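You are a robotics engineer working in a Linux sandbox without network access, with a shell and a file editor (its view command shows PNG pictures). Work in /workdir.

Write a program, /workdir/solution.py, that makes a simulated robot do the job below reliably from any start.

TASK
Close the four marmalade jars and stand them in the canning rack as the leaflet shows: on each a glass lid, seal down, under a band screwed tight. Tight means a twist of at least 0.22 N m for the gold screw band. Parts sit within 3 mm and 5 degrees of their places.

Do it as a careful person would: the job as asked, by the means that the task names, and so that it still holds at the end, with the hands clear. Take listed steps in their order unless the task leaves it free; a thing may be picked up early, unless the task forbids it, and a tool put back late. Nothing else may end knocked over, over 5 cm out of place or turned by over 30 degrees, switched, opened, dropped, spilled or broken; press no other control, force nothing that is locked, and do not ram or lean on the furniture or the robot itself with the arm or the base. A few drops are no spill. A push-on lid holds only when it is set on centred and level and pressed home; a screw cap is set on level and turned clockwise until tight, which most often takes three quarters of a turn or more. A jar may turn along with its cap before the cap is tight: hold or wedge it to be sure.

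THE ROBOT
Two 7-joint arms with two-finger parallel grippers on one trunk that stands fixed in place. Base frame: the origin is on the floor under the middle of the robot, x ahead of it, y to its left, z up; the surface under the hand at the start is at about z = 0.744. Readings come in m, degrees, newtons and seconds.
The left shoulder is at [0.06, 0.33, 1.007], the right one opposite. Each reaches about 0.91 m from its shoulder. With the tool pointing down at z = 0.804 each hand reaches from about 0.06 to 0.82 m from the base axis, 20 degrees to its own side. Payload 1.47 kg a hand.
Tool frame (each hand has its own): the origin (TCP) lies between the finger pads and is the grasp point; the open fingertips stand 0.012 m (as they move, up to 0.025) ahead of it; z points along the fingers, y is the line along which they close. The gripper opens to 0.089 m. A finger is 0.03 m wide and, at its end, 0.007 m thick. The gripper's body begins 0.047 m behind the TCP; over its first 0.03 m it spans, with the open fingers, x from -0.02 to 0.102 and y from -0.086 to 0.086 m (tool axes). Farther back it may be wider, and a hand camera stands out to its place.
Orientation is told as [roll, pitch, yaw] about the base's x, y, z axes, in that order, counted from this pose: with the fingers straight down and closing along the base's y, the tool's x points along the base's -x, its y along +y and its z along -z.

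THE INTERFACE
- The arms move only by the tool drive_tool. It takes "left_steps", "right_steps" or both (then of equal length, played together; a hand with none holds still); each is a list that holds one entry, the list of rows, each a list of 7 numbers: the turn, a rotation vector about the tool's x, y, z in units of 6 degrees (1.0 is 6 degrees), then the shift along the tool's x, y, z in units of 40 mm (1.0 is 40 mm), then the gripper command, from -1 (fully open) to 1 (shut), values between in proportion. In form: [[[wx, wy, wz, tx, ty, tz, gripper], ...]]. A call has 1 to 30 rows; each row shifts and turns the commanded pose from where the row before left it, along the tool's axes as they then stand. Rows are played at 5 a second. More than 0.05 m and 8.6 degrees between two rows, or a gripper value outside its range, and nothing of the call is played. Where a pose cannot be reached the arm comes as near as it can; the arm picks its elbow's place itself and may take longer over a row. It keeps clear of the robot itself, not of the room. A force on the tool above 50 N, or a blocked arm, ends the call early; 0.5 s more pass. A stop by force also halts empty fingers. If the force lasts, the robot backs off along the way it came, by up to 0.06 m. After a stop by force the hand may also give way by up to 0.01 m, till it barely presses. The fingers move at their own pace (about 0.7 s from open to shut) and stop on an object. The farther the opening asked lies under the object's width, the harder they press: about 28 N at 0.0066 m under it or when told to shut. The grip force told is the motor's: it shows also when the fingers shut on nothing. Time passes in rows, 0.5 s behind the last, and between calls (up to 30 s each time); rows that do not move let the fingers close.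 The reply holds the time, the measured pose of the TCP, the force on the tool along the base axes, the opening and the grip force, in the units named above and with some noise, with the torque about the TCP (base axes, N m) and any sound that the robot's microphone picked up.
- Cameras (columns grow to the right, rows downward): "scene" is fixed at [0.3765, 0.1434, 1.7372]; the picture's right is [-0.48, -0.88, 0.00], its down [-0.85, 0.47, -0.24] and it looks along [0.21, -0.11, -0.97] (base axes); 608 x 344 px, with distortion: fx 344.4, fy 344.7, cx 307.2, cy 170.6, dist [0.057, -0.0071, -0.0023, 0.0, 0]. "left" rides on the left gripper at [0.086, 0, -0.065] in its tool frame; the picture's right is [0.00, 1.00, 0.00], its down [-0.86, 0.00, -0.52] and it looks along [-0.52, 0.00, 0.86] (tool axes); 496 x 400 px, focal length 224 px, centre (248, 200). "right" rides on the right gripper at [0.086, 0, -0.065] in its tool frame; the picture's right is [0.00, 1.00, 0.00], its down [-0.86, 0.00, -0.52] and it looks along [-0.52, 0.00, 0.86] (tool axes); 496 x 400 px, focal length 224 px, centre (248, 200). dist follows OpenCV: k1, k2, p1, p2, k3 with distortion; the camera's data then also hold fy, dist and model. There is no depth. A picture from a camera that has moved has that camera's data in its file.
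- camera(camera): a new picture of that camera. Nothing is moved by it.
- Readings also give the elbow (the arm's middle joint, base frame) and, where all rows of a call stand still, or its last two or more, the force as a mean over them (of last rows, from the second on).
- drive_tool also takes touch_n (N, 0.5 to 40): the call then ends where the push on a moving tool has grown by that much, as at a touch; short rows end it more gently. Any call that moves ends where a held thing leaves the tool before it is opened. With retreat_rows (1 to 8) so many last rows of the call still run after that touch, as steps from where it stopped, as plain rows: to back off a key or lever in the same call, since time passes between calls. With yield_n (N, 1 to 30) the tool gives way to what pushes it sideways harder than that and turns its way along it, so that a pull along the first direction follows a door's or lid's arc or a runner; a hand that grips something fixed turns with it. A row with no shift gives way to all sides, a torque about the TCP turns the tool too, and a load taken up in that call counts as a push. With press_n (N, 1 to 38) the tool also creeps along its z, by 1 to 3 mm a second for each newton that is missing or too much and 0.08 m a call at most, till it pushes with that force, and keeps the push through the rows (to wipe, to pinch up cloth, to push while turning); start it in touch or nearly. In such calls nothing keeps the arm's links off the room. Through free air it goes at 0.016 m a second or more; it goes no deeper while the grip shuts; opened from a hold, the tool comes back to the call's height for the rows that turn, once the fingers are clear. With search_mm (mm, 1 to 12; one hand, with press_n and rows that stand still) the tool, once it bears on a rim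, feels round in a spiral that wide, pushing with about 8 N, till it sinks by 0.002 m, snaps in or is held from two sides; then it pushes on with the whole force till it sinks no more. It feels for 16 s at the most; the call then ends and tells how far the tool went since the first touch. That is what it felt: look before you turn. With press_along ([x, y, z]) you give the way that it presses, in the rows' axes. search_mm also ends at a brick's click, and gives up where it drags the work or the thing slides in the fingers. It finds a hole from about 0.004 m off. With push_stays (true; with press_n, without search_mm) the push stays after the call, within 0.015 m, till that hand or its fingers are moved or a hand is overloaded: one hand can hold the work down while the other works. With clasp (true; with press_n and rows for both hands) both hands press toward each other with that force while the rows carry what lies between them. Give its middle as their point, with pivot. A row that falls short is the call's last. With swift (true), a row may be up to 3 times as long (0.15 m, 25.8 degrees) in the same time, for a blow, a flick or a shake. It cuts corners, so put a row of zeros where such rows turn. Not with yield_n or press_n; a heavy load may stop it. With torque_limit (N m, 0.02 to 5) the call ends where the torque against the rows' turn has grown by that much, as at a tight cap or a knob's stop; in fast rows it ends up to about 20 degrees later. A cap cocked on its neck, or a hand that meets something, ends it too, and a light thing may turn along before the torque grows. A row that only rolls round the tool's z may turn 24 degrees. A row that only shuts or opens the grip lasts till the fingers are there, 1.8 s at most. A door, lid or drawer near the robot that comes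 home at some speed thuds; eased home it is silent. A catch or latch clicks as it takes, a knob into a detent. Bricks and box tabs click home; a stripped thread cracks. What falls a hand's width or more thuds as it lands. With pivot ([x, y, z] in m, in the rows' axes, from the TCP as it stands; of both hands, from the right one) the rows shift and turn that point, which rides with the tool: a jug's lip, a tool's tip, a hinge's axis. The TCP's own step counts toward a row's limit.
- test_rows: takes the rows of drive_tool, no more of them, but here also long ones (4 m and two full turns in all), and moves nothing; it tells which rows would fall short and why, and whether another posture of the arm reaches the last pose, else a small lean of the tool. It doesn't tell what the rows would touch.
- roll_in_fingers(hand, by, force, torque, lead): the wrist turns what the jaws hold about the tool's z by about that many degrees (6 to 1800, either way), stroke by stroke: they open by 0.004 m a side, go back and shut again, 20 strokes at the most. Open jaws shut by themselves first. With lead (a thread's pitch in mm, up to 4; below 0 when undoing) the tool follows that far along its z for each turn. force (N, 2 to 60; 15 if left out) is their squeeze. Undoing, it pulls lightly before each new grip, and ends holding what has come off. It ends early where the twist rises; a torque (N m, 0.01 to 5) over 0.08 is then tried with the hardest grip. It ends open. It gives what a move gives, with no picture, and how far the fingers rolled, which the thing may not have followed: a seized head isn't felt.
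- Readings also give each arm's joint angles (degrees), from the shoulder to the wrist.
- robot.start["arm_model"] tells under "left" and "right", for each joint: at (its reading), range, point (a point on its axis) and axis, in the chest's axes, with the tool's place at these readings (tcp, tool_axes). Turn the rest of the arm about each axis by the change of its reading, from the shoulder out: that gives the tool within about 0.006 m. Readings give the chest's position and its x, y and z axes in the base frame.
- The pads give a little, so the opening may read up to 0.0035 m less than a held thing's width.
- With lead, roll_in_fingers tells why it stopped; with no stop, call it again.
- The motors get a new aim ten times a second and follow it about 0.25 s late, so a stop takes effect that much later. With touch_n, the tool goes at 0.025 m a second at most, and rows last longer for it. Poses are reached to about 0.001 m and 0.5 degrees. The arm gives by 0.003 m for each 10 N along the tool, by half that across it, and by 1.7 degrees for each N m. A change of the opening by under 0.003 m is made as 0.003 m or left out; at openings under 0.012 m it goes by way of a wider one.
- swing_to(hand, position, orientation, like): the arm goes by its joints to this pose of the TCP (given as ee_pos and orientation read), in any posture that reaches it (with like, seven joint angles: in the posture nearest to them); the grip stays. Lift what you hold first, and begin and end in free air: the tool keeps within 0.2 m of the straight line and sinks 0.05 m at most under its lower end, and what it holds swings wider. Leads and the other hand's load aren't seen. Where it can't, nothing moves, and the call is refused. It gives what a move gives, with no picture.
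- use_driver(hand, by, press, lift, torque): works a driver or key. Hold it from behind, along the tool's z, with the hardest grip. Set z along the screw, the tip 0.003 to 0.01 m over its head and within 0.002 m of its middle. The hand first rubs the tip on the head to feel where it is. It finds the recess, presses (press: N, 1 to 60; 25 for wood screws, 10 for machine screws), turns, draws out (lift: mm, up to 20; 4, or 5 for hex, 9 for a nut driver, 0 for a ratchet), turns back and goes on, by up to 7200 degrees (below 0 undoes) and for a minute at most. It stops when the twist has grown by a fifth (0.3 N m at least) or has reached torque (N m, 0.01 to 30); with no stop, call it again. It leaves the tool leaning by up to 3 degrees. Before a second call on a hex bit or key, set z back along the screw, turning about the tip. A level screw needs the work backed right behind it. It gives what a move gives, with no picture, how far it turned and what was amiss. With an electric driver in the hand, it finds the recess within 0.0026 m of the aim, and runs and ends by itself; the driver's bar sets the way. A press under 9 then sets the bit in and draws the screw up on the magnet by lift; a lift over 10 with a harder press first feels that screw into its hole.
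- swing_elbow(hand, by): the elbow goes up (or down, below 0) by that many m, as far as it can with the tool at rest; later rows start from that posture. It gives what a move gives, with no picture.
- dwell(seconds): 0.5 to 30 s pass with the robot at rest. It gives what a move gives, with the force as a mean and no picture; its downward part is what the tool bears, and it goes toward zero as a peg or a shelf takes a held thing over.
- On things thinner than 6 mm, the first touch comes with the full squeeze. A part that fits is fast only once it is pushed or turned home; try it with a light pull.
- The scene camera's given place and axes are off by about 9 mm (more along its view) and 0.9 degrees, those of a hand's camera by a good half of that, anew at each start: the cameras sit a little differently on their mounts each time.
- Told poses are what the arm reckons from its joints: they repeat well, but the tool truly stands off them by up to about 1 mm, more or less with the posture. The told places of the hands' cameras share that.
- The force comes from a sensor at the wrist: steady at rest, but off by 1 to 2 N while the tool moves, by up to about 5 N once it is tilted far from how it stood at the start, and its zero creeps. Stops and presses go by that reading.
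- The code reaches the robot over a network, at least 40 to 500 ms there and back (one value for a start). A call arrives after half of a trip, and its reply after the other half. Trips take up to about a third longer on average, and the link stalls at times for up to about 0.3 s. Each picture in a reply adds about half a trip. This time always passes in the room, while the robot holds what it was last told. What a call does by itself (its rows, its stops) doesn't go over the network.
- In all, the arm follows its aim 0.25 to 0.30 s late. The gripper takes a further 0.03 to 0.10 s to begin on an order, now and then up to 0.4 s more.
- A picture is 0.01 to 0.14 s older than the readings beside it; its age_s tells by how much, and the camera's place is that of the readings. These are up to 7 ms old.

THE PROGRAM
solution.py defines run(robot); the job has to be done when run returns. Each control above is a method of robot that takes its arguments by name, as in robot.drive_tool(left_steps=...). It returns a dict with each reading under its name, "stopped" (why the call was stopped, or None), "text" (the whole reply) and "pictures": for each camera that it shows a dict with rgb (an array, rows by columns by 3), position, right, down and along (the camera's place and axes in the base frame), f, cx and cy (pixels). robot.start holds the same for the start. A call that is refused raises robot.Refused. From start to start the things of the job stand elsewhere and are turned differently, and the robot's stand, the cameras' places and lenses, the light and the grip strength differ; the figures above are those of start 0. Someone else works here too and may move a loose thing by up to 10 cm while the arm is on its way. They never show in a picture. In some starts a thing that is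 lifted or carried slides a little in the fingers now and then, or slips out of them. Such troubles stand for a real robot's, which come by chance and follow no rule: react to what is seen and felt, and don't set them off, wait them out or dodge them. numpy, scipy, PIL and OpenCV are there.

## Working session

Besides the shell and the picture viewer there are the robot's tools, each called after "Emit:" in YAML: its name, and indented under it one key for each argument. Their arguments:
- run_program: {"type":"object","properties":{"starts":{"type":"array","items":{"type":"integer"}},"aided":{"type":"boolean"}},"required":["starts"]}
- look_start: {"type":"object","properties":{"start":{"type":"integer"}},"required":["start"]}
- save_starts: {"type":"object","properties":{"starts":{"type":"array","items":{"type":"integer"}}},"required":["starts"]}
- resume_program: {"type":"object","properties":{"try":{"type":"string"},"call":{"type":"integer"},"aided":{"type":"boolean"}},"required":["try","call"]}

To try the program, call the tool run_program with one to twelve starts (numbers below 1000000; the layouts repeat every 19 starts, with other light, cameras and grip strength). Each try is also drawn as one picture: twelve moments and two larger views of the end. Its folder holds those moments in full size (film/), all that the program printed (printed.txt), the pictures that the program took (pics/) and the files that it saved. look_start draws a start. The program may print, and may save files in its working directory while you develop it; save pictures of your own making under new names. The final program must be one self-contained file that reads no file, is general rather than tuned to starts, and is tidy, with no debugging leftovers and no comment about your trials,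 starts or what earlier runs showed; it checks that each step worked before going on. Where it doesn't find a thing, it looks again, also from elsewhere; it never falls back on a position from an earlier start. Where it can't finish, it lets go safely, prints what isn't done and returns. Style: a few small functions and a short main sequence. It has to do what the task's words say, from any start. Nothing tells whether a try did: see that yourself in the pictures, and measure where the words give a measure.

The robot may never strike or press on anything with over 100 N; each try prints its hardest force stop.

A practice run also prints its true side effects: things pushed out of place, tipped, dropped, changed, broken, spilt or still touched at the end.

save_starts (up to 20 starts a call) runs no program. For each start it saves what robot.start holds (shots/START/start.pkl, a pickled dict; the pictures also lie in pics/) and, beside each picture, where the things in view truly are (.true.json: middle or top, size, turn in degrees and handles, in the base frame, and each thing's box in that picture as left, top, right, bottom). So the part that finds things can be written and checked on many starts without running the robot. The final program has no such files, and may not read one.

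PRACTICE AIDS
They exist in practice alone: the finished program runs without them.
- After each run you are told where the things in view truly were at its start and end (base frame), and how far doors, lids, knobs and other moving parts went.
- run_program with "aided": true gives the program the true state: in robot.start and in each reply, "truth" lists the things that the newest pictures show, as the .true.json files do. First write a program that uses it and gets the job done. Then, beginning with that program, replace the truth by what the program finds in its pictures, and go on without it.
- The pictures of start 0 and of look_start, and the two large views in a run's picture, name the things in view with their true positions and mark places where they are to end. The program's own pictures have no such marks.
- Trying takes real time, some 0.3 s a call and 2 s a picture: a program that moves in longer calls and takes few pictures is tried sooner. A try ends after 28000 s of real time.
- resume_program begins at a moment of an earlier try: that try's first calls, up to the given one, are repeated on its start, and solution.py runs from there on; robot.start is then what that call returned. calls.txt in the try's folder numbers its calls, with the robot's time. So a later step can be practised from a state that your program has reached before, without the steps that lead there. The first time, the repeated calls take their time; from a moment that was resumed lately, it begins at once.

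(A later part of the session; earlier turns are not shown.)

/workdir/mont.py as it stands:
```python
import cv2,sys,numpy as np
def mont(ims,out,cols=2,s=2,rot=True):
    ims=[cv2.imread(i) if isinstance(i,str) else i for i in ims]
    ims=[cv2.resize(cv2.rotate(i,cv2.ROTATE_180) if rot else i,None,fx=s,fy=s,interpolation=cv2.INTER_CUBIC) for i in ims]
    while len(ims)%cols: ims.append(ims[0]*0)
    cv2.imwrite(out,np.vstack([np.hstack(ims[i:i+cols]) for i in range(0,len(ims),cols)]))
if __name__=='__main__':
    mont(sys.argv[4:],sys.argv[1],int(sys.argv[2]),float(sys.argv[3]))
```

```bash
cd /workdir && cat src/a_vision.py src/b_hand.py src/z_spy.py
```

```text
"""Close four marmalade jars and stand them in the canning rack.

Each jar is brought to a free spot between the arms, where it gets a lid and a band. The left
hand holds it while the right hand tightens the band, and the right hand takes it to the rack.
Lengths are in metres and angles in degrees. A thing's "foot" is the middle of its underside.
"""
from collections import namedtuple
from itertools import combinations, product

import cv2
import numpy as np
from scipy.optimize import least_squares
from scipy.spatial.transform import Rotation

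# A round edge: its radius, its height on the camera's side and on the far side, and the
# mix of red, green and blue that is stronger inside it than outside.
Edge = namedtuple("Edge", "radius near far mix")
# Tints are rings about the axis, at the height of the edges: (radius, tint, least share).
Kind = namedtuple("Kind", "name radius height edges tints")
Thing = namedtuple("Thing", "kind foot")
Fit = namedtuple("Fit", "foot scale quality")

JAR = Kind("jar", 0.028, 0.080, [Edge(0.0206, 0.078, 0.072, (1, -0.5, -1))],
           [(0.016, "orange", 0.5), (0.006, "orange", 0.5), (0.040, "table", 0.2)])
LID = Kind("lid", 0.024, 0.014, [Edge(0.0236, 0.004, 0.013, (0.25, 0.75, -1))],
           [(0.018, "pale", 0.6), (0.008, "pale", 0.6), (0.033, "table", 0.3)])
BAND = Kind("band", 0.0285, 0.022,
            [Edge(0.0263, 0.022, 0.022, (1, 0, -0.5)), Edge(0.0186, 0.022, 0.022, (-1, 0, 0.5))],
            [(0.023, "gold", 0.45), (0.038, "table", 0.2)])
LIDDED = Kind("lidded jar", 0.028, 0.090, [Edge(0.0236, 0.079, 0.088, (0.25, 0.75, -1))],
              LID.tints)
CLOSED = Kind("closed jar", 0.0285, 0.095, [Edge(0.0188, 0.091, 0.090, (-0.3, 0, 1))],
              [(0.013, "pale", 0.6), (0.023, "gold", 0.45)])
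RACK = Kind("rack", 0.118, 0.055, [], [])

PLATE_RADIUS, PLATE_TOP, HOLE_PITCH, CUP_CIRCLE = 0.106, 0.004, 0.01268, 0.0665
UP = np.array([0.0, 0.0, 1.0])


class Mishap(Exception):
    """A step did not work out."""


def way(heading):
    """Level unit vectors for one or more headings."""
    angle = np.radians(heading)
    return np.stack([np.cos(angle), np.sin(angle), 0 * angle], axis=-1)


def apart(a, b):
    """Level distance between points."""
    return np.linalg.norm(np.subtract(a, b)[..., :2], axis=-1)


def face(kind):
    """From a thing's foot to the middle of its visible edges."""
    return UP * (kind.edges[0].near + kind.edges[0].far) / 2


SPOKES = way(np.arange(0, 360, 6))


# ---------------------------------------------------------------- seeing

def camera_pose(picture, mount):
    """The camera's place and axes, corrected by the shift and turn of its mount."""
    axes = np.column_stack([picture[key] for key in ("right", "down", "along")])
    return picture["position"] + axes @ mount[:3], axes @ Rotation.from_rotvec(mount[3:]).as_matrix()


def tints(colour):
    """Sort colours, given relative to the table's, into classes."""
    red, green, blue = np.moveaxis(colour + 0.05, -1, 0)
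    return {"table": (green < 1.11 * blue) & (red < 1.25 * blue) & (blue > 0.3),
            "pale": (green > 1.11 * blue) & (red < 2.2 * blue) & (green > 0.7),
            "gold": (green > 1.42 * blue) & (red < 1.85 * green),
            "orange": (green > 1.35 * blue) & (red > 1.55 * green)}


class View:
    """A hand camera's picture, read at points of the base frame."""

    def __init__(self, picture, mount):
        rgb = picture["rgb"].astype(np.float32)
        bluish = (rgb[..., 2] > 1.05 * rgb[..., 0]) & (rgb[..., 2] > 50)
        self.colour = rgb / (np.median(rgb[bluish], axis=0) if bluish.any() else 100)
        self.eye, self.axes = camera_pose(picture, mount)
        self.focal, self.centre = picture["f"], (picture["cx"] - 0.5, picture["cy"] - 0.5)

    def sample(self, points):
        """Colours at a grid of points; NaN outside the picture."""
        local = (points - self.eye) @ self.axes
        pixels = local[..., :2] / np.maximum(local[..., 2:], 0.01) * self.focal + self.centre
        return cv2.remap(self.colour, pixels.astype(np.float32), None, cv2.INTER_LINEAR,
                         borderValue=[np.nan] * 3)

    def plan(self, z, slope, step):
        """Points and colours of the level plane at z, out to a slope of the line of sight."""
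        half = max(slope * (self.eye[2] - z), 0.05)
        x, y = np.meshgrid(*[np.arange(-half, half, step)] * 2)
        points = np.dstack([self.eye[0] + x, self.eye[1] + y, z + 0 * x])
        return points, cv2.GaussianBlur(self.sample(points), (3, 3), 0.7)

    def share(self, thing, radius, tint):
        """The share of a ring about the thing's axis that has this tint."""
        ring = thing.foot + face(thing.kind) + radius * SPOKES
        return tints(self.sample(ring[None]))[tint].mean()


def edge_strengths(view, edge, foot, scale, offsets):
    """How sharply the edge's colour mix falls off, for each spoke and offset along it."""
    rim = foot + edge.radius * scale * SPOKES
    rim[:, 2] += np.where(np.sum((view.eye - rim) * SPOKES, axis=1) > 0, edge.near, edge.far)
    mix = view.sample(rim[:, None] + offsets[:, None] * SPOKES[:, None]) @ np.float32(edge.mix)
    fall = cv2.filter2D(cv2.GaussianBlur(mix, (9, 1), 2), -1, np.float32([[1, 0, 0, 0, 0, 0, -1]]))
    return np.nan_to_num(fall).clip(0)


def fit_edges(view, thing, slack):
    """Shift and scale a thing's edges onto those in the picture."""
    kind, foot, scale = thing.kind, thing.foot, 1.0
    pixel = max(np.linalg.norm(foot + face(kind) - view.eye) / view.focal, 0.0008)
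    moves = np.vstack([np.c_[SPOKES[:, :2], np.full(len(SPOKES), e.radius)] for e in kind.edges])
    spokes = np.arange(len(moves))
    offsets = np.arange(-0.025, 0.025, pixel / 4)
    for span, grow in ((0.012, slack), (0.004, slack / 2), (0.001, 0.01)):
        strength = np.vstack([edge_strengths(view, e, foot, scale, offsets) for e in kind.edges])
        trials = np.mgrid[-span:span:21j, -span:span:21j, -grow:grow:7j].reshape(3, -1).T
        met = strength[spokes, np.rint((trials @ moves.T - offsets[0]) * 4 / pixel).astype(int)]
        best = trials[np.mean(met / (met + 0.15), axis=1).argmax()]
        for _ in range(5):
            beside = (offsets - (moves @ best)[:, None]) / pixel
            pull = strength ** 2 * np.exp(-beside ** 2 / 2.5)
            miss = np.sum(pull * beside, axis=1) / (pull.sum(axis=1) + 1e-9)
            met = strength[spokes, np.abs(beside).argmin(axis=1)]
            weight = met / (met + 0.1) / (1 + 9 * miss ** 2)
            best = best + np.linalg.lstsq(moves * weight[:, None], miss * pixel * weight, 1e-4)[0]
        foot, scale = foot + [best[0], best[1], 0], scale + best[2]
    return Fit(foot, scale, np.mean((met > 0.05) & (np.abs(miss) < 0.45)))


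def detect(view, kind, table, slack=0.1):
    """Fits of all things of a kind that stand on the table in this view."""
    points, colour = view.plan(table + face(kind)[2], 1.3, 0.002)
    classes, score = tints(colour), 1.0
    for radius, tint, least in kind.tints:
        ring = np.float32(np.abs(np.hypot(*np.mgrid[-22:23, -22:23]) - radius / 0.002) < 1.3)
        share = cv2.filter2D(np.float32(classes[tint]), -1, ring / ring.sum())
        score = score * share * (share > 0.8 * least)
    found = []
    while score.max() > 0:
        guess = points.reshape(-1, 3)[score.argmax()] - face(kind)
        score[apart(points, guess) < 0.015] = 0
        fit = fit_edges(view, Thing(kind, guess), slack)
        if (fit.quality > 0.65 and abs(fit.scale - 1) < slack
                and all(apart(fit.foot, other.foot) > 0.03 for other in found)
                and all(view.share(Thing(kind, fit.foot), radius * fit.scale, tint) > least
                        for radius, tint, least in kind.tints)):
            found.append(fit)
            score[apart(points, fit.foot) < 0.035] = 0
    return found


def detect_rack(view, table):
    """The rack's foot and turn, from the lattice of its holes and its plate's rim; or None."""
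    points, colour = view.plan(table + PLATE_TOP, 1.1, 0.001)
    light = np.nan_to_num(colour[..., 0])
    around = cv2.erode(light, cv2.circle(np.zeros((9, 9), np.uint8), (4, 4), 4, 1))
    holes = points[(light < 0.75 * around) & (around > 0.6)]
    turns = np.arange(-45, 45, 0.25)
    lines = np.stack([way(turns), way(turns + 90)], axis=1)
    waves = np.exp(2j * np.pi / HOLE_PITCH * lines @ holes.T).sum(axis=-1)
    best = np.abs(waves).min(axis=1).argmax()
    if np.abs(waves[best]).min() < 70:
        return None
    # The plate's middle lies between four holes: take the cell from which its rim is met.
    cells = np.mgrid[-20:21, -20:21].reshape(2, -1).T + np.angle(waves[best]) / (2 * np.pi) + 0.5
    cells += np.rint(lines[best] @ view.eye / HOLE_PITCH)
    feet = cells @ lines[best] * HOLE_PITCH + UP * table
    inside, outside = (tints(view.sample(feet[:, None] + UP * PLATE_TOP / 2 + radius * SPOKES))
                       for radius in (PLATE_RADIUS - 0.003, PLATE_RADIUS + 0.003))
    rim = np.mean(inside["pale"] & outside["table"], axis=1)
    return (feet[rim.argmax()], turns[best]) if rim.max() > 0.22 else None


def fit_mounts(shots, unknowns, slack, gate):
    """Improve both cameras' mounts and the table's height (6 + 6 + 1 unknowns), so that
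    lids and bands have their true size and the same place in all (camera, picture) shots."""
    marks = []
    for camera, picture in shots:
        view = View(picture, unknowns[6 * camera:6 * camera + 6])
        marks += [(kind, camera, picture, (fit.foot + face(kind) - view.eye) @ view.axes / fit.scale)
                  for kind in (LID, BAND) for fit in detect(view, kind, unknowns[12], slack)
                  if fit.quality > 0.8]

    def locate(values):
        places, sizes = [], []
        for kind, camera, picture, ray in marks:
            eye, axes = camera_pose(picture, values[6 * camera:6 * camera + 6])
            sizes.append((values[12] + face(kind)[2] - eye[2]) / (axes[2] @ ray))
            places.append(eye + sizes[-1] * axes @ ray)
        return np.array(places), np.array(sizes)

    def errors(values):
        places, sizes = locate(values)
        return np.r_[(places[first] - places[second])[:, :2].ravel() / 0.001, (sizes - 1) / 0.01,
                     values[:12] / 0.02]

    places, _ = locate(unknowns)
    pairs = [(i, j) for i, j in combinations(range(len(marks)), 2)
             if marks[i][0] is marks[j][0] and apart(places[i], places[j]) < gate]
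    if min(sum(marks[i][1] == marks[j][1] == camera for i, j in pairs) for camera in (0, 1)) < 8:
        raise Mishap("too few lids and bands were seen to calibrate the cameras")
    first, second = np.transpose(pairs)
    return least_squares(errors, unknowns, loss="cauchy", f_scale=gate / 0.005, x_scale=0.01).x


def calibration(shots, table):
    """Both cameras' mounts and the table's height, from coarse to fine."""
    unknowns = np.r_[np.zeros(12), table]
    for slack, gate in ((0.2, 0.04), (0.1, 0.015), (0.06, 0.005)):
        unknowns = fit_mounts(shots, unknowns, slack, gate)
    return unknowns[:6], unknowns[6:12], unknowns[12]


# ---------------------------------------------------------------- moving

def tool_axes(heading, lean):
    """Fingers down, the camera standing out toward the heading and raised by the lean."""
    return Rotation.from_euler("yz", [-lean, heading], degrees=True).as_matrix() * [1, -1, -1]


def fingertip(opening):
    """How far the fingertips stand ahead of the TCP."""
    return np.interp(opening, [0.03, 0.048, 0.057, 0.07, 0.089], [0.025, 0.023, 0.0216, 0.0186, 0.012])


def gripper_hull(opening):
    """Points on the fingers, the palm and the camera, in tool axes."""
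    profile = ((0, 0), (0.008, 0), (0.013, 0.025), (0.032, 0.042), (0.045, 0.062))
    fingers = [(x, side * (opening / 2 + out), fingertip(opening) - back)
               for x, side, (out, back) in product((-0.015, 0, 0.015), (-1, 1), profile)]
    palm = product((-0.02, 0.02), np.linspace(-0.06, 0.06, 5), [-0.047])
    camera = product((0.06, 0.102), (-0.025, 0, 0.025), [-0.047])
    return np.array([*fingers, *palm, *camera])


class Hand:
    """One arm with its gripper and camera. Poses are a TCP position, a heading and a lean."""

    def __init__(self, robot, name):
        self.robot, self.name, self.reply = robot, name, robot.start
        self.side = 1 if name == "left" else -1
        self.shoulder = np.array([0.06, 0.33 * self.side, 1.007])
        self.mount = np.zeros(6)
        self.opening = 0.089
        self.load = None  # the held thing, its foot in tool axes
        self.load_seen = None  # where the camera placed that foot when it was taken

    def read(self, key):
        return np.array(self.reply[f"{self.name}_{key}"])

    @property
    def position(self):
        return self.read("ee_pos")

    @property
    def axes(self):
        return Rotation.from_euler("xyz", self.read("orientation"), degrees=True).as_matrix() * [-1, 1, -1]

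    @property
    def heading(self):
        """Counted within half a turn of the middle of the wrist's range."""
        middle = self.outward(self.position)
        heading = np.degrees(np.arctan2(self.axes[0, 1], -self.axes[1, 1]))
        return middle + (heading - middle + 180) % 360 - 180

    @property
    def lean(self):
        return np.degrees(np.arcsin(self.axes[2, 0]))

    @property
    def load_foot(self):
        return self.position + self.axes @ self.load.foot

    def outward(self, point):
        """The heading from the shoulder to a point."""
        return np.degrees(np.arctan2(point[1] - self.shoulder[1], point[0] - self.shoulder[0]))

    def reaches(self, position, heading, lean):
        along = tool_axes(heading, lean)[:, 2]
        wrist = position - 0.247 * along - self.shoulder
        return np.hypot(wrist @ along, np.linalg.norm(np.cross(wrist, along)) - 0.076) < 0.638

    def grips(self, kind):
        return abs(self.read("width") - 2 * kind.radius) < 0.004

    def play(self, rows, **options):
        """Play rows of turn (degrees) and shift (metres); tell why they stopped, if they did."""
        scaled = np.c_[np.divide(rows, [6] * 3 + [0.04] * 3), [1 - self.opening / 0.0445] * len(rows)]
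        for part in np.array_split(scaled, -(-len(rows) // 30)):
            self.reply = self.robot.drive_tool(**{f"{self.name}_steps": [part.tolist()]}, **options)
            if self.load and not self.grips(self.load.kind):
                kind, self.load = self.load.kind, None
                raise Mishap(f"the {kind.name} slipped out of the fingers")
            if self.reply["stopped"]:
                break
        return self.reply["stopped"]

    def move(self, position, heading=None, lean=None, step=0.045):
        """Go straight to a pose, easing in and out."""
        start = np.array([self.heading, self.lean])
        turn = np.array([0 if goal is None else goal - now for goal, now in zip((heading, lean), start)])
        shift, axes, rows = position - self.position, self.axes, []
        count = int(max(np.linalg.norm(shift) / step, np.linalg.norm(turn) / 8.3))
        parts = np.r_[0.4, np.ones(count), 0.45, 0.15] / (count + 1)
        for part, done in zip(parts, np.cumsum(parts)):
            before, axes = axes, tool_axes(*(start + done * turn))
            rows.append([*Rotation.from_matrix(before.T @ axes).as_rotvec(degrees=True),
                         *(before.T @ shift * part)])
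        if self.play(rows) or np.linalg.norm(position - self.position) > 0.015:
            raise Mishap(f"the {self.name} hand did not get where it was sent")

    def lower(self, position, gap, beyond=0.0):
        """Line up a gap above a position and feel down to it; tell how far above it that ends."""
        self.move(position + UP * (gap + 0.008))
        self.move(position + UP * gap)
        shift = position - UP * beyond - self.position
        count = int(np.linalg.norm(shift) / 0.003) + 1
        self.play([[0, 0, 0, *(self.axes.T @ shift / count)]] * count, touch_n=4)
        return self.position[2] - position[2]

    def rise(self, z):
        if self.position[2] < z - 0.005:
            self.move(np.r_[self.position[:2], z], step=0.015 if self.load else 0.035)

    def twist(self, foot, degrees, **options):
        """Turn slowly clockwise about the upright through a point."""
        pivot = self.axes.T @ ((foot - self.position) * [1, 1, 0])
        return self.play([[*(self.axes.T @ -UP), 0, 0, 0]] * degrees, pivot=pivot.tolist(), **options)

    def set_fingers(self, opening):
        self.opening, self.load = opening, None
        self.play([[0] * 6])

    def grip(self, kind):
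        self.set_fingers(0)
        if not self.grips(kind):
            raise Mishap(f"the fingers missed the {kind.name}")

    def release(self):
        self.set_fingers(max(self.opening, 0.07))

    def rest(self, table):
        """Go aside, into a posture that keeps the elbow in from the walls."""
        self.rise(table + 0.18)
        self.reply = self.robot.swing_to(
            hand=self.name, position=[0.5, 0.3 * self.side, float(table) + 0.2],
            orientation=[0, 0, 180], like=[40, 20, -35, 115, 15, 60, 0])

    def picture(self):
        self.play([[0] * 6])
        return self.robot.camera(camera=self.name)["pictures"][self.name]

    def sight(self, view, thing):
        """Where, in tool axes, the size and place of its edges put a thing between the fingers."""
        fit = fit_edges(view, thing, 0.12)
        if fit.quality < 0.55:
            return None
        middle = view.eye + (fit.foot + face(thing.kind) - view.eye) / fit.scale
        return self.axes.T @ (middle - face(thing.kind) - self.position)

    def check_load(self, view):
        """Allow for the load having slid along the finger pads since it was taken."""
        seen = self.sight(view, Thing(self.load.kind, self.load_foot))
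        if seen is not None and self.load_seen is not None:
            slide = (seen - self.load_seen) * [1, 0, 1]
            if np.linalg.norm(slide) > 0.0015:
                self.load, self.load_seen = Thing(self.load.kind, self.load.foot + slide), seen


import pickle, sys, time, traceback
def _log(*a):
    with open('log.txt','a') as f: __builtins__['print'](*a,file=f) if isinstance(__builtins__,dict) else __builtins__.print(*a,file=f)
import builtins
def print(*a): _log('PRINT',*a); builtins.print(*a)
def _where():
    n=[f.name for f in traceback.extract_stack()]
    return '.'.join(x for x in n[n.index('persist')+1 if 'persist' in n else -4:] if x not in('play','call','_where','picture','camera') and not x.startswith('_w'))
class _Spy:
    def __init__(s,r): s.r=r; s.start=r.start; s.Refused=r.Refused; s.n=0; s.last=r.start
    def camera(s,camera):
        r=s.r.camera(camera=camera); s.n+=1; w=_where()
        R=Rotation.from_euler('xyz',s.last[camera+'_orientation'],degrees=True).as_matrix()*[-1,1,-1]; p=np.array(s.last[camera+'_ee_pos'])
        pickle.dump({'r':r,'p':p,'R':R,'w':s.last[camera+'_width']},open(f'shot_{s.n:03d}_{camera}_{w.replace("_","").replace(".","_")}.pkl','wb'))
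        _log('LOOK',s.n,w,*[(t['name'][-4:],t['centre'],t['yaw'],t['tilt']) for t in r.get('truth',[]) if np.linalg.norm(t['centre'][:2]-p[:2])<0.085])
        return r
    def __getattr__(s,name):
        def call(**k):
            h=k.get('hand') or ('left' if 'left_steps' in k else 'right')
            L=s.last=getattr(s.r,name)(**k)
            extra=[l for l in L['text'].split('\n') if l and not l.startswith(('left_','right_','chest','time_s','left joints','right joints','stopped','stops so'))]
            _log(h[0],L['time_s'],_where(),L[h+'_ee_pos'],L[h+'_orientation'],'F',L[h+'_wrist_force'],'Tz',L['left_ft_torque'][2],L['right_ft_torque'][2],'w',L[h+'_width'],'ey',round(L[h+'_elbow'][1],2),[round(a) for a in L[h+'_joint angles']],(L['stopped'] or '')[:150].split('; the commanded')[0],extra or '')
            return L
        return call
def _wrap(owner,name,show):
    f=getattr(owner,name) if not isinstance(owner,dict) else owner[name]
    def _w(*a,**k):
        o=f(*a,**k); _log(name.upper(),show(o,*a)); return o
    _w.__name__=name
    setattr(owner,name,_w) if not isinstance(owner,dict) else owner.__setitem__(name,_w)
_mm=lambda v: None if v is None else np.round(np.array(v)*1e3,1)
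_wrap(globals(),'calibration',lambda o,*a:[_mm(x) for x in o])
_wrap(globals(),'place',lambda o,h,foot,*a:(h.load.kind.name,_mm(o),_mm(foot),_mm(h.load_foot-foot)))
_wrap(globals(),'twist_on_band',lambda o,*a:round(o,3))
_wrap(Hand,'sight',lambda o,h,v,t:(t.kind.name,_mm(o),h.load and _mm(h.load.foot),_mm(h.load_seen)))
_run=run
def run(robot):
    try: _run(_Spy(robot))
    except Exception: _log(traceback.format_exc()); raise
    finally: _log('CPU',time.process_time())
```

```bash
cd /workdir && sed -n 72,160p runs/013_start1/log.txt | cut -c1-330; ls runs/013_start1 | head -60; cat S; cat shots.py
```

```text
r 135.4 fetch_jar.move_to_work_spot.carry.move [0.7125, -0.2564, 0.8698] [-0.2, 29.8, 156.3] F [0.0, -0.1, -2.8] Tz 0.0 0.03 w 0.056 ey -0.24 [36, 32, -30, 106, -6, 21, 42]  
r 139.0 fetch_jar.move_to_work_spot.carry.move [0.3944, -0.0037, 0.868] [0.1, 29.6, -135.7] F [0.4, -0.1, -2.5] Tz 0.0 0.05 w 0.0557 ey -0.31 [59, -2, -16, 152, -7, 1, 6]  
r 140.3 fetch_jar.move_to_work_spot.place.move [0.3949, -0.0048, 0.8678] [0.1, 29.5, -135.8] F [0.2, 0.0, -2.8] Tz 0.0 0.04 w 0.0557 ey -0.31 [59, -2, -16, 152, -7, 1, 6]  
r 141.8 fetch_jar.move_to_work_spot.place.lower.move [0.3944, -0.0043, 0.8182] [0.1, 29.5, -135.8] F [0.5, -0.3, -3.0] Tz 0.0 0.07 w 0.0557 ey -0.27 [47, 7, -3, 153, -1, -10, 1]  
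r 143.0 fetch_jar.move_to_work_spot.place.lower.move [0.394, -0.0038, 0.8116] [0.1, 29.5, -135.8] F [0.1, 0.1, -2.8] Tz 0.01 0.04 w 0.0557 ey -0.26 [47, 9, -3, 153, -1, -11, 2]  
r 144.8 fetch_jar.move_to_work_spot.place.lower [0.3947, -0.004, 0.8005] [0.1, 29.5, -135.8] F [0.1, -0.1, -2.8] Tz 0.0 0.04 w 0.0557 ey -0.25 [46, 11, -2, 152, -2, -13, 2] stopped in row 6 (right hand): the force on the tool changed by as much as was asked 
PLACE ('jar', np.float64(1.3), array([398.9,   0. , 732.9]), array([0.2, 0.2, 1.3]))
r 146.1 fetch_jar.move_to_work_spot.set_fingers [0.3948, -0.0039, 0.8005] [0.1, 29.5, -135.8] F [0.1, 0.0, -0.1] Tz 0.0 0.03 w 0.0801 ey -0.25 [46, 11, -2, 152, -2, -13, 2]  
r 147.5 fetch_jar.move_to_work_spot.rise.move [0.3946, -0.0042, 0.8676] [0.1, 29.5, -135.8] F [0.4, -0.1, -0.7] Tz 0.0 0.05 w 0.0801 ey -0.3 [46, -2, -3, 152, -3, 1, 2]  
r 149.0 put_on_lid.set_on_jar.pick.make_room.rest.rise.move [0.3944, -0.0049, 0.9133] [-0.3, 29.8, -136.0] F [0.2, 0.1, -0.3] Tz 0.0 0.04 w 0.0801 ey -0.33 [47, -10, -3, 151, -1, 10, 0]  
r 151.6 put_on_lid.set_on_jar.pick.make_room.rest [0.4997, -0.2992, 0.9325] [0.0, -0.2, 179.7] F [0.1, 0.0, -0.3] Tz 0.0 0.01 w 0.0801 ey -0.33 [24, -3, -20, 126, -1, 57, 5]  
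l 155.0 put_on_lid.set_on_jar.pick.move [0.5165, -0.0037, 0.867] [0.3, -0.2, 83.8] F [0.0, 0.1, 0.2] Tz 0.0 0.01 w 0.0619 ey 0.24 [32, 24, 4, 102, -2, 54, -58]  
l 155.9 put_on_lid.set_on_jar.pick.confirm.look [0.5164, -0.0034, 0.867] [0.3, -0.2, 83.9] F [-0.1, 0.1, 0.2] Tz 0.0 0.01 w 0.0619 ey 0.24 [32, 24, 4, 102, -2, 54, -58]  
LOOK 20 put_on_lid.set_on_jar.pick.confirm.look (' lid', [0.516, -0.003, 0.74], -103.0, 0)
l 157.9 put_on_lid.set_on_jar.pick.lower.move [0.5168, -0.0034, 0.7839] [-0.1, 0.0, 83.9] F [-0.1, 0.1, 0.6] Tz 0.01 0.01 w 0.0619 ey 0.22 [34, 32, 3, 105, -2, 43, -58]  
l 159.2 put_on_lid.set_on_jar.pick.lower.move [0.5157, -0.0026, 0.7749] [-0.1, 0.0, 83.9] F [-0.2, 0.1, 0.4] Tz 0.01 0.01 w 0.0619 ey 0.22 [34, 33, 3, 106, -2, 42, -58]  
l 160.8 put_on_lid.set_on_jar.pick.lower [0.5162, -0.0031, 0.7615] [-0.1, 0.0, 83.9] F [-0.2, 0.0, 0.3] Tz 0.01 0.01 w 0.0619 ey 0.21 [34, 34, 3, 106, -2, 40, -58]  
l 161.7 put_on_lid.set_on_jar.pick.take [0.5159, -0.0032, 0.7616] [-0.1, 0.0, 83.9] F [-0.2, 0.1, 0.3] Tz 0.01 0.01 w 0.0619 ey 0.21 [34, 34, 3, 106, -2, 40, -58]  
LOOK 21 put_on_lid.set_on_jar.pick.take (' lid', [0.516, -0.003, 0.74], -103.0, 0)
l 163.7 put_on_lid.set_on_jar.pick.take.grip.set_fingers [0.516, -0.0032, 0.7617] [-0.2, 0.0, 83.9] F [-0.3, 0.0, 0.3] Tz 0.01 0.01 w 0.0476 ey 0.21 [34, 34, 3, 106, -2, 40, -58]  
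SIGHT ('lid', array([-0.5, -0.1, 27.8]), array([-0.3, -0. , 28.8]), None)
l 165.2 put_on_lid.set_on_jar.carry.move [0.516, -0.0028, 0.826] [0.2, 0.2, 83.8] F [-0.5, 0.2, 0.2] Tz 0.01 0.01 w 0.0 ey 0.23 [33, 28, 4, 104, -2, 48, -59] stopped in row 5 (left hand): the held thing left the tool 
PRINT put_on_lid: the lid slipped out of the fingers
r 166.8 back_off.release.set_fingers [0.5002, -0.2999, 0.933] [0.0, -0.1, 179.8] F [0.1, 0.0, 0.0] Tz 0.0 0.01 w 0.0801 ey -0.33 [24, -3, -20, 126, -1, 57, 5]  
l 168.3 back_off.release.set_fingers [0.5162, -0.0031, 0.8262] [0.2, 0.2, 83.8] F [-0.2, 0.2, 0.1] Tz 0.0 0.01 w 0.07 ey 0.23 [33, 28, 4, 104, -2, 48, -59]  
l 169.8 back_off.rise.move [0.5164, -0.003, 0.8826] [0.1, 0.3, 83.8] F [-0.2, 0.0, 0.0] Tz 0.0 0.01 w 0.07 ey 0.24 [32, 23, 4, 101, -2, 56, -59]  
l 171.5 put_on_lid.set_on_jar.pick.move [0.5699, 0.0707, 0.8681] [-0.1, 0.1, 93.0] F [-0.4, 0.0, 0.4] Tz 0.01 0.01 w 0.0619 ey 0.25 [26, 25, 1, 100, 0, 54, -60]  
l 172.3 put_on_lid.set_on_jar.pick.confirm.look [0.5696, 0.0704, 0.8684] [-0.2, 0.1, 93.0] F [-0.4, 0.0, 0.3] Tz 0.01 0.01 w 0.0619 ey 0.25 [26, 25, 1, 100, 0, 54, -60]  
LOOK 22 put_on_lid.set_on_jar.pick.confirm.look (' lid', [0.569, 0.07, 0.74], -85.0, 0)
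l 174.3 put_on_lid.set_on_jar.pick.lower.move [0.5689, 0.0698, 0.7827] [0.1, -0.1, 93.0] F [-0.2, -0.1, 0.2] Tz 0.01 0.01 w 0.0619 ey 0.24 [26, 33, 1, 103, -1, 44, -59]  
l 175.6 put_on_lid.set_on_jar.pick.lower.move [0.5705, 0.0692, 0.7762] [0.1, 0.0, 93.0] F [-0.3, -0.1, 0.4] Tz 0.01 0.01 w 0.0619 ey 0.24 [26, 34, 1, 103, -1, 43, -59]  
l 177.2 put_on_lid.set_on_jar.pick.lower [0.5703, 0.0703, 0.7606] [0.1, -0.1, 93.0] F [-0.3, -0.1, 0.4] Tz 0.01 0.01 w 0.0619 ey 0.24 [26, 36, 1, 103, -1, 41, -59]  
l 178.1 put_on_lid.set_on_jar.pick.take [0.5704, 0.0701, 0.761] [0.1, -0.1, 93.0] F [-0.4, 0.0, 0.5] Tz 0.01 0.01 w 0.0619 ey 0.24 [26, 36, 1, 103, -1, 41, -59]  
LOOK 23 put_on_lid.set_on_jar.pick.take (' lid', [0.569, 0.07, 0.74], -85.0, 0)
l 179.9 put_on_lid.set_on_jar.pick.take.grip.set_fingers [0.5704, 0.0701, 0.7611] [0.1, -0.1, 93.0] F [-0.4, 0.1, 0.5] Tz 0.01 0.01 w 0.0479 ey 0.24 [26, 36, 1, 103, -1, 41, -59]  
SIGHT ('lid', array([ 0.5,  0.9, 27.2]), array([ 0.6,  0. , 28.2]), array([-0.5, -0.1, 27.8]))
l 182.2 put_on_lid.set_on_jar.carry.move [0.5694, 0.0701, 0.8662] [0.1, -0.1, 93.0] F [-0.3, 0.1, -0.2] Tz 0.0 0.0 w 0.0479 ey 0.26 [25, 25, 2, 100, -1, 54, -59]  
l 184.3 put_on_lid.set_on_jar.carry.move [0.3988, 0.0611, 0.8655] [-0.4, 0.0, 90.2] F [-0.3, 0.1, -0.3] Tz 0.0 0.01 w 0.0479 ey 0.29 [31, 1, 8, 134, -1, 45, -51]  
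l 185.2 put_on_lid.set_on_jar.confirm.look [0.3997, 0.061, 0.8655] [-0.4, 0.0, 90.3] F [-0.2, 0.1, -0.2] Tz 0.0 0.01 w 0.0479 ey 0.29 [31, 1, 8, 134, -1, 45, -51]  
LOOK 24 put_on_lid.set_on_jar.confirm.look (' jar', [0.4, 0.0, 0.773], -16.0, 0) (' lid', [0.4, 0.061, 0.845], -88.0, 1)
SIGHT ('lid', array([ 1. ,  0.4, 26.4]), array([ 0.6,  0. , 28.2]), array([ 0.5,  0.9, 27.2]))
l 187.2 put_on_lid.set_on_jar.place.move [0.3993, 0.0011, 0.8651] [0.2, -0.1, 90.1] F [-0.3, 0.1, -0.3] Tz 0.01 0.01 w 0.0479 ey 0.27 [34, 8, 10, 125, -2, 47, -44]  
l 188.7 put_on_lid.set_on_jar.place.lower.move [0.3993, 0.0011, 0.8551] [0.2, -0.1, 90.2] F [-0.4, 0.1, -0.1] Tz 0.01 0.01 w 0.0479 ey 0.27 [34, 10, 10, 125, -2, 46, -44]  
l 189.9 put_on_lid.set_on_jar.place.lower.move [0.3997, 0.0008, 0.847] [-0.3, -0.2, 90.2] F [-0.4, 0.0, -0.1] Tz 0.02 0.01 w 0.0479 ey 0.26 [34, 10, 10, 126, -3, 44, -43]  
l 191.9 put_on_lid.set_on_jar.place.lower [0.4004, 0.0008, 0.8363] [-0.3, -0.2, 90.2] F [-0.2, 0.3, 0.8] Tz 0.0 0.01 w 0.0479 ey 0.26 [34, 12, 10, 126, -4, 42, -43] stopped in row 7 (left hand): the force on the tool changed by as much as was asked 
PLACE ('lid', np.float64(0.2), array([3.995e+02, 4.000e-01, 8.079e+02]), array([ 1. , -0.1,  0.2]))
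l 193.1 put_on_lid.set_on_jar.release.set_fingers [0.4004, 0.0008, 0.8363] [-0.3, -0.2, 90.2] F [-0.3, 0.0, 0.4] Tz 0.01 0.01 w 0.0697 ey 0.26 [34, 12, 10, 126, -4, 42, -43]  
l 194.8 put_on_band.set_on_jar.pick.make_room.rest.rise.move [0.4004, 0.0011, 0.9126] [0.1, 0.0, 90.1] F [-0.2, 0.0, 0.2] Tz 0.0 0.02 w 0.0697 ey 0.28 [33, 4, 11, 121, -1, 55, -45]  
l 197.5 put_on_band.set_on_jar.pick.make_room.rest [0.5003, 0.2992, 0.9328] [0.0, 0.1, -180.0] F [-0.1, 0.0, 0.5] Tz 0.0 0.02 w 0.0697 ey 0.33 [12, -3, -8, 126, 0, 57, 4]  
r 201.1 put_on_band.set_on_jar.pick.move [0.5017, -0.0969, 0.8674] [-0.1, 0.2, -77.1] F [0.0, 0.0, -0.3] Tz 0.0 0.02 w 0.0711 ey -0.27 [32, 13, -4, 119, 2, 49, -76]  
r 201.9 put_on_band.set_on_jar.pick.confirm.look [0.5016, -0.0973, 0.8673] [-0.1, 0.2, -77.2] F [0.3, 0.1, -0.1] Tz 0.01 0.02 w 0.0711 ey -0.27 [32, 12, -4, 119, 2, 49, -76]  
LOOK 25 put_on_band.set_on_jar.pick.confirm.look ('band', [0.501, -0.097, 0.744], -102.0, 0)
r 204.1 put_on_band.set_on_jar.pick.lower.move [0.5012, -0.0969, 0.7906] [-0.1, 0.1, -77.2] F [0.0, -0.1, 0.2] Tz 0.01 0.01 w 0.0711 ey -0.25 [31, 21, -3, 122, 2, 38, -76]  
r 205.3 put_on_band.set_on_jar.pick.lower.move [0.5011, -0.0967, 0.7817] [-0.1, 0.1, -77.2] F [0.1, -0.1, 0.0] Tz 0.0 0.01 w 0.0711 ey -0.25 [31, 22, -3, 122, 2, 36, -76]  
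r 207.6 put_on_band.set_on_jar.pick.lower [0.5012, -0.0982, 0.7602] [-0.1, 0.1, -77.2] F [0.1, 0.2, 0.0] Tz 0.01 0.02 w 0.0711 ey -0.24 [32, 25, -5, 122, 4, 33, -78]  
r 208.4 put_on_band.set_on_jar.pick.take [0.5012, -0.0982, 0.7602] [-0.1, 0.1, -77.2] F [0.2, 0.1, 0.3] Tz 0.0 0.01 w 0.0711 ey -0.24 [32, 25, -5, 122, 4, 33, -78]  
LOOK 26 put_on_band.set_on_jar.pick.take ('band', [0.501, -0.097, 0.744], -102.0, 0)
r 210.4 put_on_band.set_on_jar.pick.take.grip.set_fingers [0.5009, -0.0982, 0.7605] [0.2, 0.1, -77.2] F [0.3, -0.1, 0.1] Tz 0.0 0.01 w 0.0563 ey -0.24 [32, 25, -5, 122, 4, 33, -78]  
SIGHT ('band', array([ 1. ,  0.2, 26.5]), array([ 0.7,  0. , 27.6]), array([-27.4,   1. ,  60.4]))
r 212.7 put_on_band.set_on_jar.carry.move [0.5009, -0.0984, 0.8653] [0.2, 0.1, -77.2] F [0.2, -0.2, -0.2] Tz 0.01 0.01 w 0.0563 ey -0.27 [32, 12, -5, 119, 2, 48, -76]  
r 214.3 put_on_band.set_on_jar.carry.move [0.4202, -0.0567, 0.8659] [-0.1, 0.1, -69.9] F [0.1, -0.1, -0.4] Tz 0.0 0.01 w 0.0563 ey -0.28 [37, 5, 0, 129, 0, 46, -73]  
r 215.2 put_on_band.set_on_jar.confirm.look [0.4205, -0.0568, 0.8657] [-0.1, 0.1, -69.9] F [0.3, 0.0, -0.2] Tz 0.01 0.01 w 0.0563 ey -0.28 [37, 5, 0, 129, 0, 46, -73]  
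LOOK 27 put_on_band.set_on_jar.confirm.look (' jar', [0.4, 0.0, 0.773], -16.0, 0) (' lid', [0.4, 0.001, 0.815], -88.0, 0) ('band', [0.42, -0.055, 0.85], -94.0, 0)
SIGHT ('band', array([ 1.8,  0.3, 26.2]), array([ 0.7,  0. , 27.6]), array([ 1. ,  0.2, 26.5]))
r 217.7 put_on_band.set_on_jar.place.move [0.4005, 0.0001, 0.8649] [-0.2, 0.1, -69.9] F [0.3, -0.1, 0.0] Tz 0.0 0.0 w 0.0563 ey -0.26 [41, 8, 4, 124, 0, 47, -66]  
r 218.9 put_on_band.set_on_jar.place.lower.move [0.4006, 0.0002, 0.8618] [-0.1, 0.1, -69.9] F [0.5, -0.2, -0.1] Tz 0.0 0.01 w 0.0563 ey -0.26 [41, 9, 4, 125, -1, 47, -66]  
r 220.2 put_on_band.set_on_jar.place.lower.move [0.4008, 0.0002, 0.8537] [0.4, 0.0, -69.9] F [0.2, 0.0, 0.0] Tz 0.0 0.02 w 0.0563 ey -0.26 [41, 10, 4, 126, -1, 45, -65]  
r 222.3 put_on_band.set_on_jar.place.lower [0.4009, 0.0003, 0.8396] [0.3, 0.0, -69.9] F [0.0, -0.2, 0.0] Tz 0.0 0.02 w 0.0563 ey -0.26 [40, 11, 4, 126, -1, 42, -65] stopped in row 7 (right hand): the force on the tool changed by as much as was asked 
PLACE ('band', np.float64(5.1), array([4.004e+02, 7.000e-01, 8.069e+02]), array([0.4, 0.4, 5.1]))
r 223.4 put_on_band.set_on_jar.release.set_fingers [0.401, 0.0003, 0.8397] [0.4, 0.0, -69.9] F [0.5, 0.0, 0.1] Tz 0.01 0.02 w 0.0703 ey -0.26 [41, 11, 4, 126, -1, 42, -65]  
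r 226.0 run_band_down.move [0.4004, 0.0003, 0.8317] [-0.3, 0.1, -7.6] F [0.4, 0.0, -0.1] Tz 0.01 0.01 w 0.0703 ey -0.26 [33, 12, 11, 126, -4, 42, -125]  
r 227.6 run_band_down.grip.set_fingers [0.4006, 0.0003, 0.8318] [0.1, 0.2, -7.8] F [0.3, 0.0, 0.0] Tz 0.0 0.02 w 0.0552 ey -0.26 [33, 12, 11, 126, -3, 42, -126]  
r 233.5 run_band_down [0.4025, 0.0008, 0.8291] [0.0, 0.2, 96.0] F [2.9, -0.4, 5.8] Tz 0.0 0.07 w 0.0549 ey -0.24 [58, 13, -14, 126, 5, 42, 125]  
r 234.9 run_band_down.release.set_fingers [0.4025, 0.0005, 0.8291] [0.0, 0.3, 95.8] F [0.4, 0.2, -0.1] Tz 0.0 0.01 w 0.07 ey -0.24 [58, 13, -14, 126, 4, 42, 125]  
r 239.0 run_band_down.move [0.3991, 0.0009, 0.8263] [-0.5, 0.0, -128.1] F [0.3, 0.2, -0.1] Tz 0.01 0.01 w 0.07 ey -0.25 [40, 13, 4, 126, 0, 41, -7]  
r 242.9 run_band_down.move [0.3979, 0.0008, 0.8283] [0.2, 0.2, -7.6] F [0.4, 0.1, 0.0] Tz 0.01 0.01 w 0.07 ey -0.26 [29, 13, 15, 127, -5, 41, -125]  
r 244.8 run_band_down.grip.set_fingers [0.3974, 0.0001, 0.8276] [0.3, 0.2, -7.6] F [0.1, -0.4, 0.0] Tz 0.01 0.01 w 0.0479 ey -0.26 [29, 13, 16, 127, -5, 41, -125]  
PRINT run_band_down: the fingers missed the closed jar
r 245.9 back_off.release.set_fingers [0.3978, 0.0005, 0.8276] [0.4, 0.2, -7.6] F [0.2, 0.3, -2.0] Tz 0.01 0.01 w 0.0692 ey -0.26 [29, 13, 16, 127, -4, 41, -125]  
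r 247.3 back_off.rise.move [0.3981, 0.0005, 0.8838] [-0.1, 0.0, -7.6] F [0.2, -0.1, -0.2] Tz 0.01 0.02 w 0.0697 ey -0.28 [28, 7, 16, 124, -2, 50, -126]  
l 249.0 back_off.release.set_fingers [0.5002, 0.3002, 0.9327] [0.0, 0.1, -179.9] F [-0.1, -0.2, 0.5] Tz 0.01 0.01 w 0.0697 ey 0.33 [12, -3, -8, 126, 0, 57, 4]  
r 250.2 run_band_down.move [0.4001, 0.0008, 0.9025] [-0.1, 0.1, -7.6] F [0.3, -0.1, -0.1] Tz 0.01 0.01 w 0.0697 ey -0.28 [28, 5, 16, 122, -2, 53, -127]  
r 251.1 run_band_down.confirm.look [0.4001, 0.0009, 0.9023] [-0.1, 0.1, -7.6] F [0.4, -0.2, 0.0] Tz 0.0 0.02 w 0.0697 ey -0.28 [28, 6, 16, 122, -2, 53, -127]  
LOOK 28 run_band_down.confirm.look
PRINT run_band_down: the closed jar is not where it was
r 252.5 back_off.release.set_fingers [0.4001, 0.0009, 0.9024] [-0.1, 0.1, -7.6] F [0.3, -0.1, -0.3] Tz 0.0 0.01 w 0.0697 ey -0.28 [28, 6, 16, 122, -2, 53, -127]  
l 253.4 back_off.release.set_fingers [0.5002, 0.3, 0.9328] [0.0, 0.1, -180.0] F [-0.1, -0.2, 0.5] Tz 0.0 0.02 w 0.0697 ey 0.33 [12, -3, -8, 126, 0, 57, 4]  
r 254.6 run_band_down.current_jar.search.hover.make_room.rest.rise.move [0.4007, 0.0013, 0.913] [-0.1, 0.1, -7.6] F [0.5, 0.0, 0.0] Tz 0.01 0.01 w 0.0697 ey -0.28 [28, 5, 16, 121, -2, 55, -127]  
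r 258.0 run_band_down.current_jar.search.hover.make_room.rest [0.5002, -0.3001, 0.9328] [-0.1, 0.0, 179.9] F [0.4, -0.1, 0.1] Tz 0.0 0.02 w 0.0697 ey -0.33 [23, -3, -19, 126, -1, 57, 5]  
calls.txt
film
film.png
log.txt
pics
printed.txt
shot_001_left_calibrate.pkl
shot_002_left_calibrate.pkl
shot_003_left_calibrate.pkl
shot_004_left_calibrate.pkl
shot_005_left_calibrate.pkl
shot_006_left_calibrate.pkl
shot_007_right_calibrate.pkl
shot_008_right_calibrate.pkl
shot_009_right_calibrate.pkl
shot_010_right_calibrate.pkl
shot_011_right_calibrate.pkl
shot_012_right_calibrate.pkl
shot_013_right_findrack.pkl
shot_014_left_findparts_search_look.pkl
shot_015_right_findparts_search_look.pkl
shot_016_left_findparts_search_look.pkl
shot_017_right_findparts_search_look.pkl
shot_018_right_fetchjar_movetoworkspot_pick_confirm_look.pkl
shot_019_right_fetchjar_movetoworkspot_pick_take.pkl
shot_020_left_putonlid_setonjar_pick_confirm_look.pkl
shot_021_left_putonlid_setonjar_pick_take.pkl
shot_022_left_putonlid_setonjar_pick_confirm_look.pkl
shot_023_left_putonlid_setonjar_pick_take.pkl
shot_024_left_putonlid_setonjar_confirm_look.pkl
shot_025_right_putonband_setonjar_pick_confirm_look.pkl
shot_026_right_putonband_setonjar_pick_take.pkl
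shot_027_right_putonband_setonjar_confirm_look.pkl
shot_028_right_runbanddown_confirm_look.pkl
shot_029_left_runbanddown_currentjar_search_look.pkl
shot_030_right_runbanddown_currentjar_search_look.pkl
shot_031_left_runbanddown_currentjar_search_look.pkl
shot_032_right_runbanddown_currentjar_search_look.pkl
shot_033_left_runbanddown_currentjar_search_look.pkl
shot_034_right_runbanddown_currentjar_search_look.pkl
shot_035_left_runbanddown_currentjar_search_look.pkl
shot_036_right_runbanddown_currentjar_search_look.pkl
shot_037_left_runbanddown_currentjar_search_look.pkl
shot_038_right_runbanddown_currentjar_search_look.pkl
shot_039_left_runbanddown_currentjar_search_look.pkl
shot_040_right_runbanddown_currentjar_search_look.pkl
shot_041_left_runbanddown_currentjar_search_look.pkl
shot_042_right_runbanddown_currentjar_search_look.pkl
shot_043_left_runbanddown_currentjar_search_look.pkl
shot_044_right_runbanddown_currentjar_search_look.pkl
shot_045_left_runbanddown_currentjar_search_look.pkl
shot_046_right_runbanddown_currentjar_search_look.pkl
shot_047_left_runbanddown_currentjar_search_look.pkl
shot_048_right_runbanddown_currentjar_search_look.pkl
shot_049_left_runbanddown_currentjar_search_look.pkl
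shot_050_right_runbanddown_currentjar_search_look.pkl
shot_051_left_runbanddown_currentjar_search_look.pkl
shot_052_right_runbanddown_currentjar_search_look.pkl
shot_053_left_runbanddown_currentjar_search_look.pkl
shot_054_right_runbanddown_currentjar_search_look.pkl
#!/usr/bin/env python3
import sys,glob,re,numpy as np
for r in [g for a in sys.argv[1:] for g in sorted(glob.glob(f'/workdir/runs/{a}*'))]:
    L=open(r+'/log.txt').read().split('\n'); print('==',r[14:],end=' ')
    ey=[float(m.group(1)) for l in L if l[:2]=='l ' and (m:=re.search(r' ey (\S+)',l))]
    pl={}
    for l in L:
        if m:=re.match(r"PLACE \('(.*?)', np.float64\((.*?)\)",l): pl.setdefault(m.group(1),[]).append(float(m.group(2)))
    print('ey',max(ey),{k[:4]:(min(v),max(v)) for k,v in pl.items()})
    for i,l in enumerate(L):
        if (l.startswith('PRINT') and 'All four' not in l) or 'Error' in l:
            p=[x for x in L[:i] if x[:2] in('l ','r ')][-1]; print('   ',i+1,l[6:120],'|',p[:110].split(' F ')[0])
        elif l[:2] in('l ','r ') and l.endswith("']"): print('   ',i+1,l[:60],l[l.index("['"):][:200])
        elif l.startswith('SIGHT') and 'None' in l[:32]: print('   ',i+1,l[:50])
import sys,glob,pickle
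from mont import mont
run=glob.glob(f'runs/{sys.argv[1]}*')[0]
ims=[]
for n in sys.argv[4:]:
    d=pickle.load(open(glob.glob(f'{run}/shot_{int(n):03d}*')[0],'rb'))
    ims.append(list(d['r']['pictures'].values())[0]['rgb'][...,::-1].copy())
mont(ims,'v/a.png',int(sys.argv[2]),float(sys.argv[3]))
```

```bash
cd /workdir && python3 shots.py 013_start1 2 1.4 27 28 29 30; cat runs/013_start1/printed.txt; ls runs/013_start1/film
```

```text
put_on_lid: the lid slipped out of the fingers
run_band_down: the fingers missed the closed jar
run_band_down: the closed jar is not where it was
run_band_down: a closed jar is not to be seen
run_band_down: a closed jar is not to be seen
run_band_down: a closed jar is not to be seen
Not done: gave up on run_band_down; 0 of 4 jars are closed and in the rack.
00_0s.png
01_24s.png
02_44s.png
03_92s.png
04_117s.png
05_148s.png
06_174s.png
07_218s.png
08_276s.png
09_346s.png
10_406s.png
11_501s.png
```

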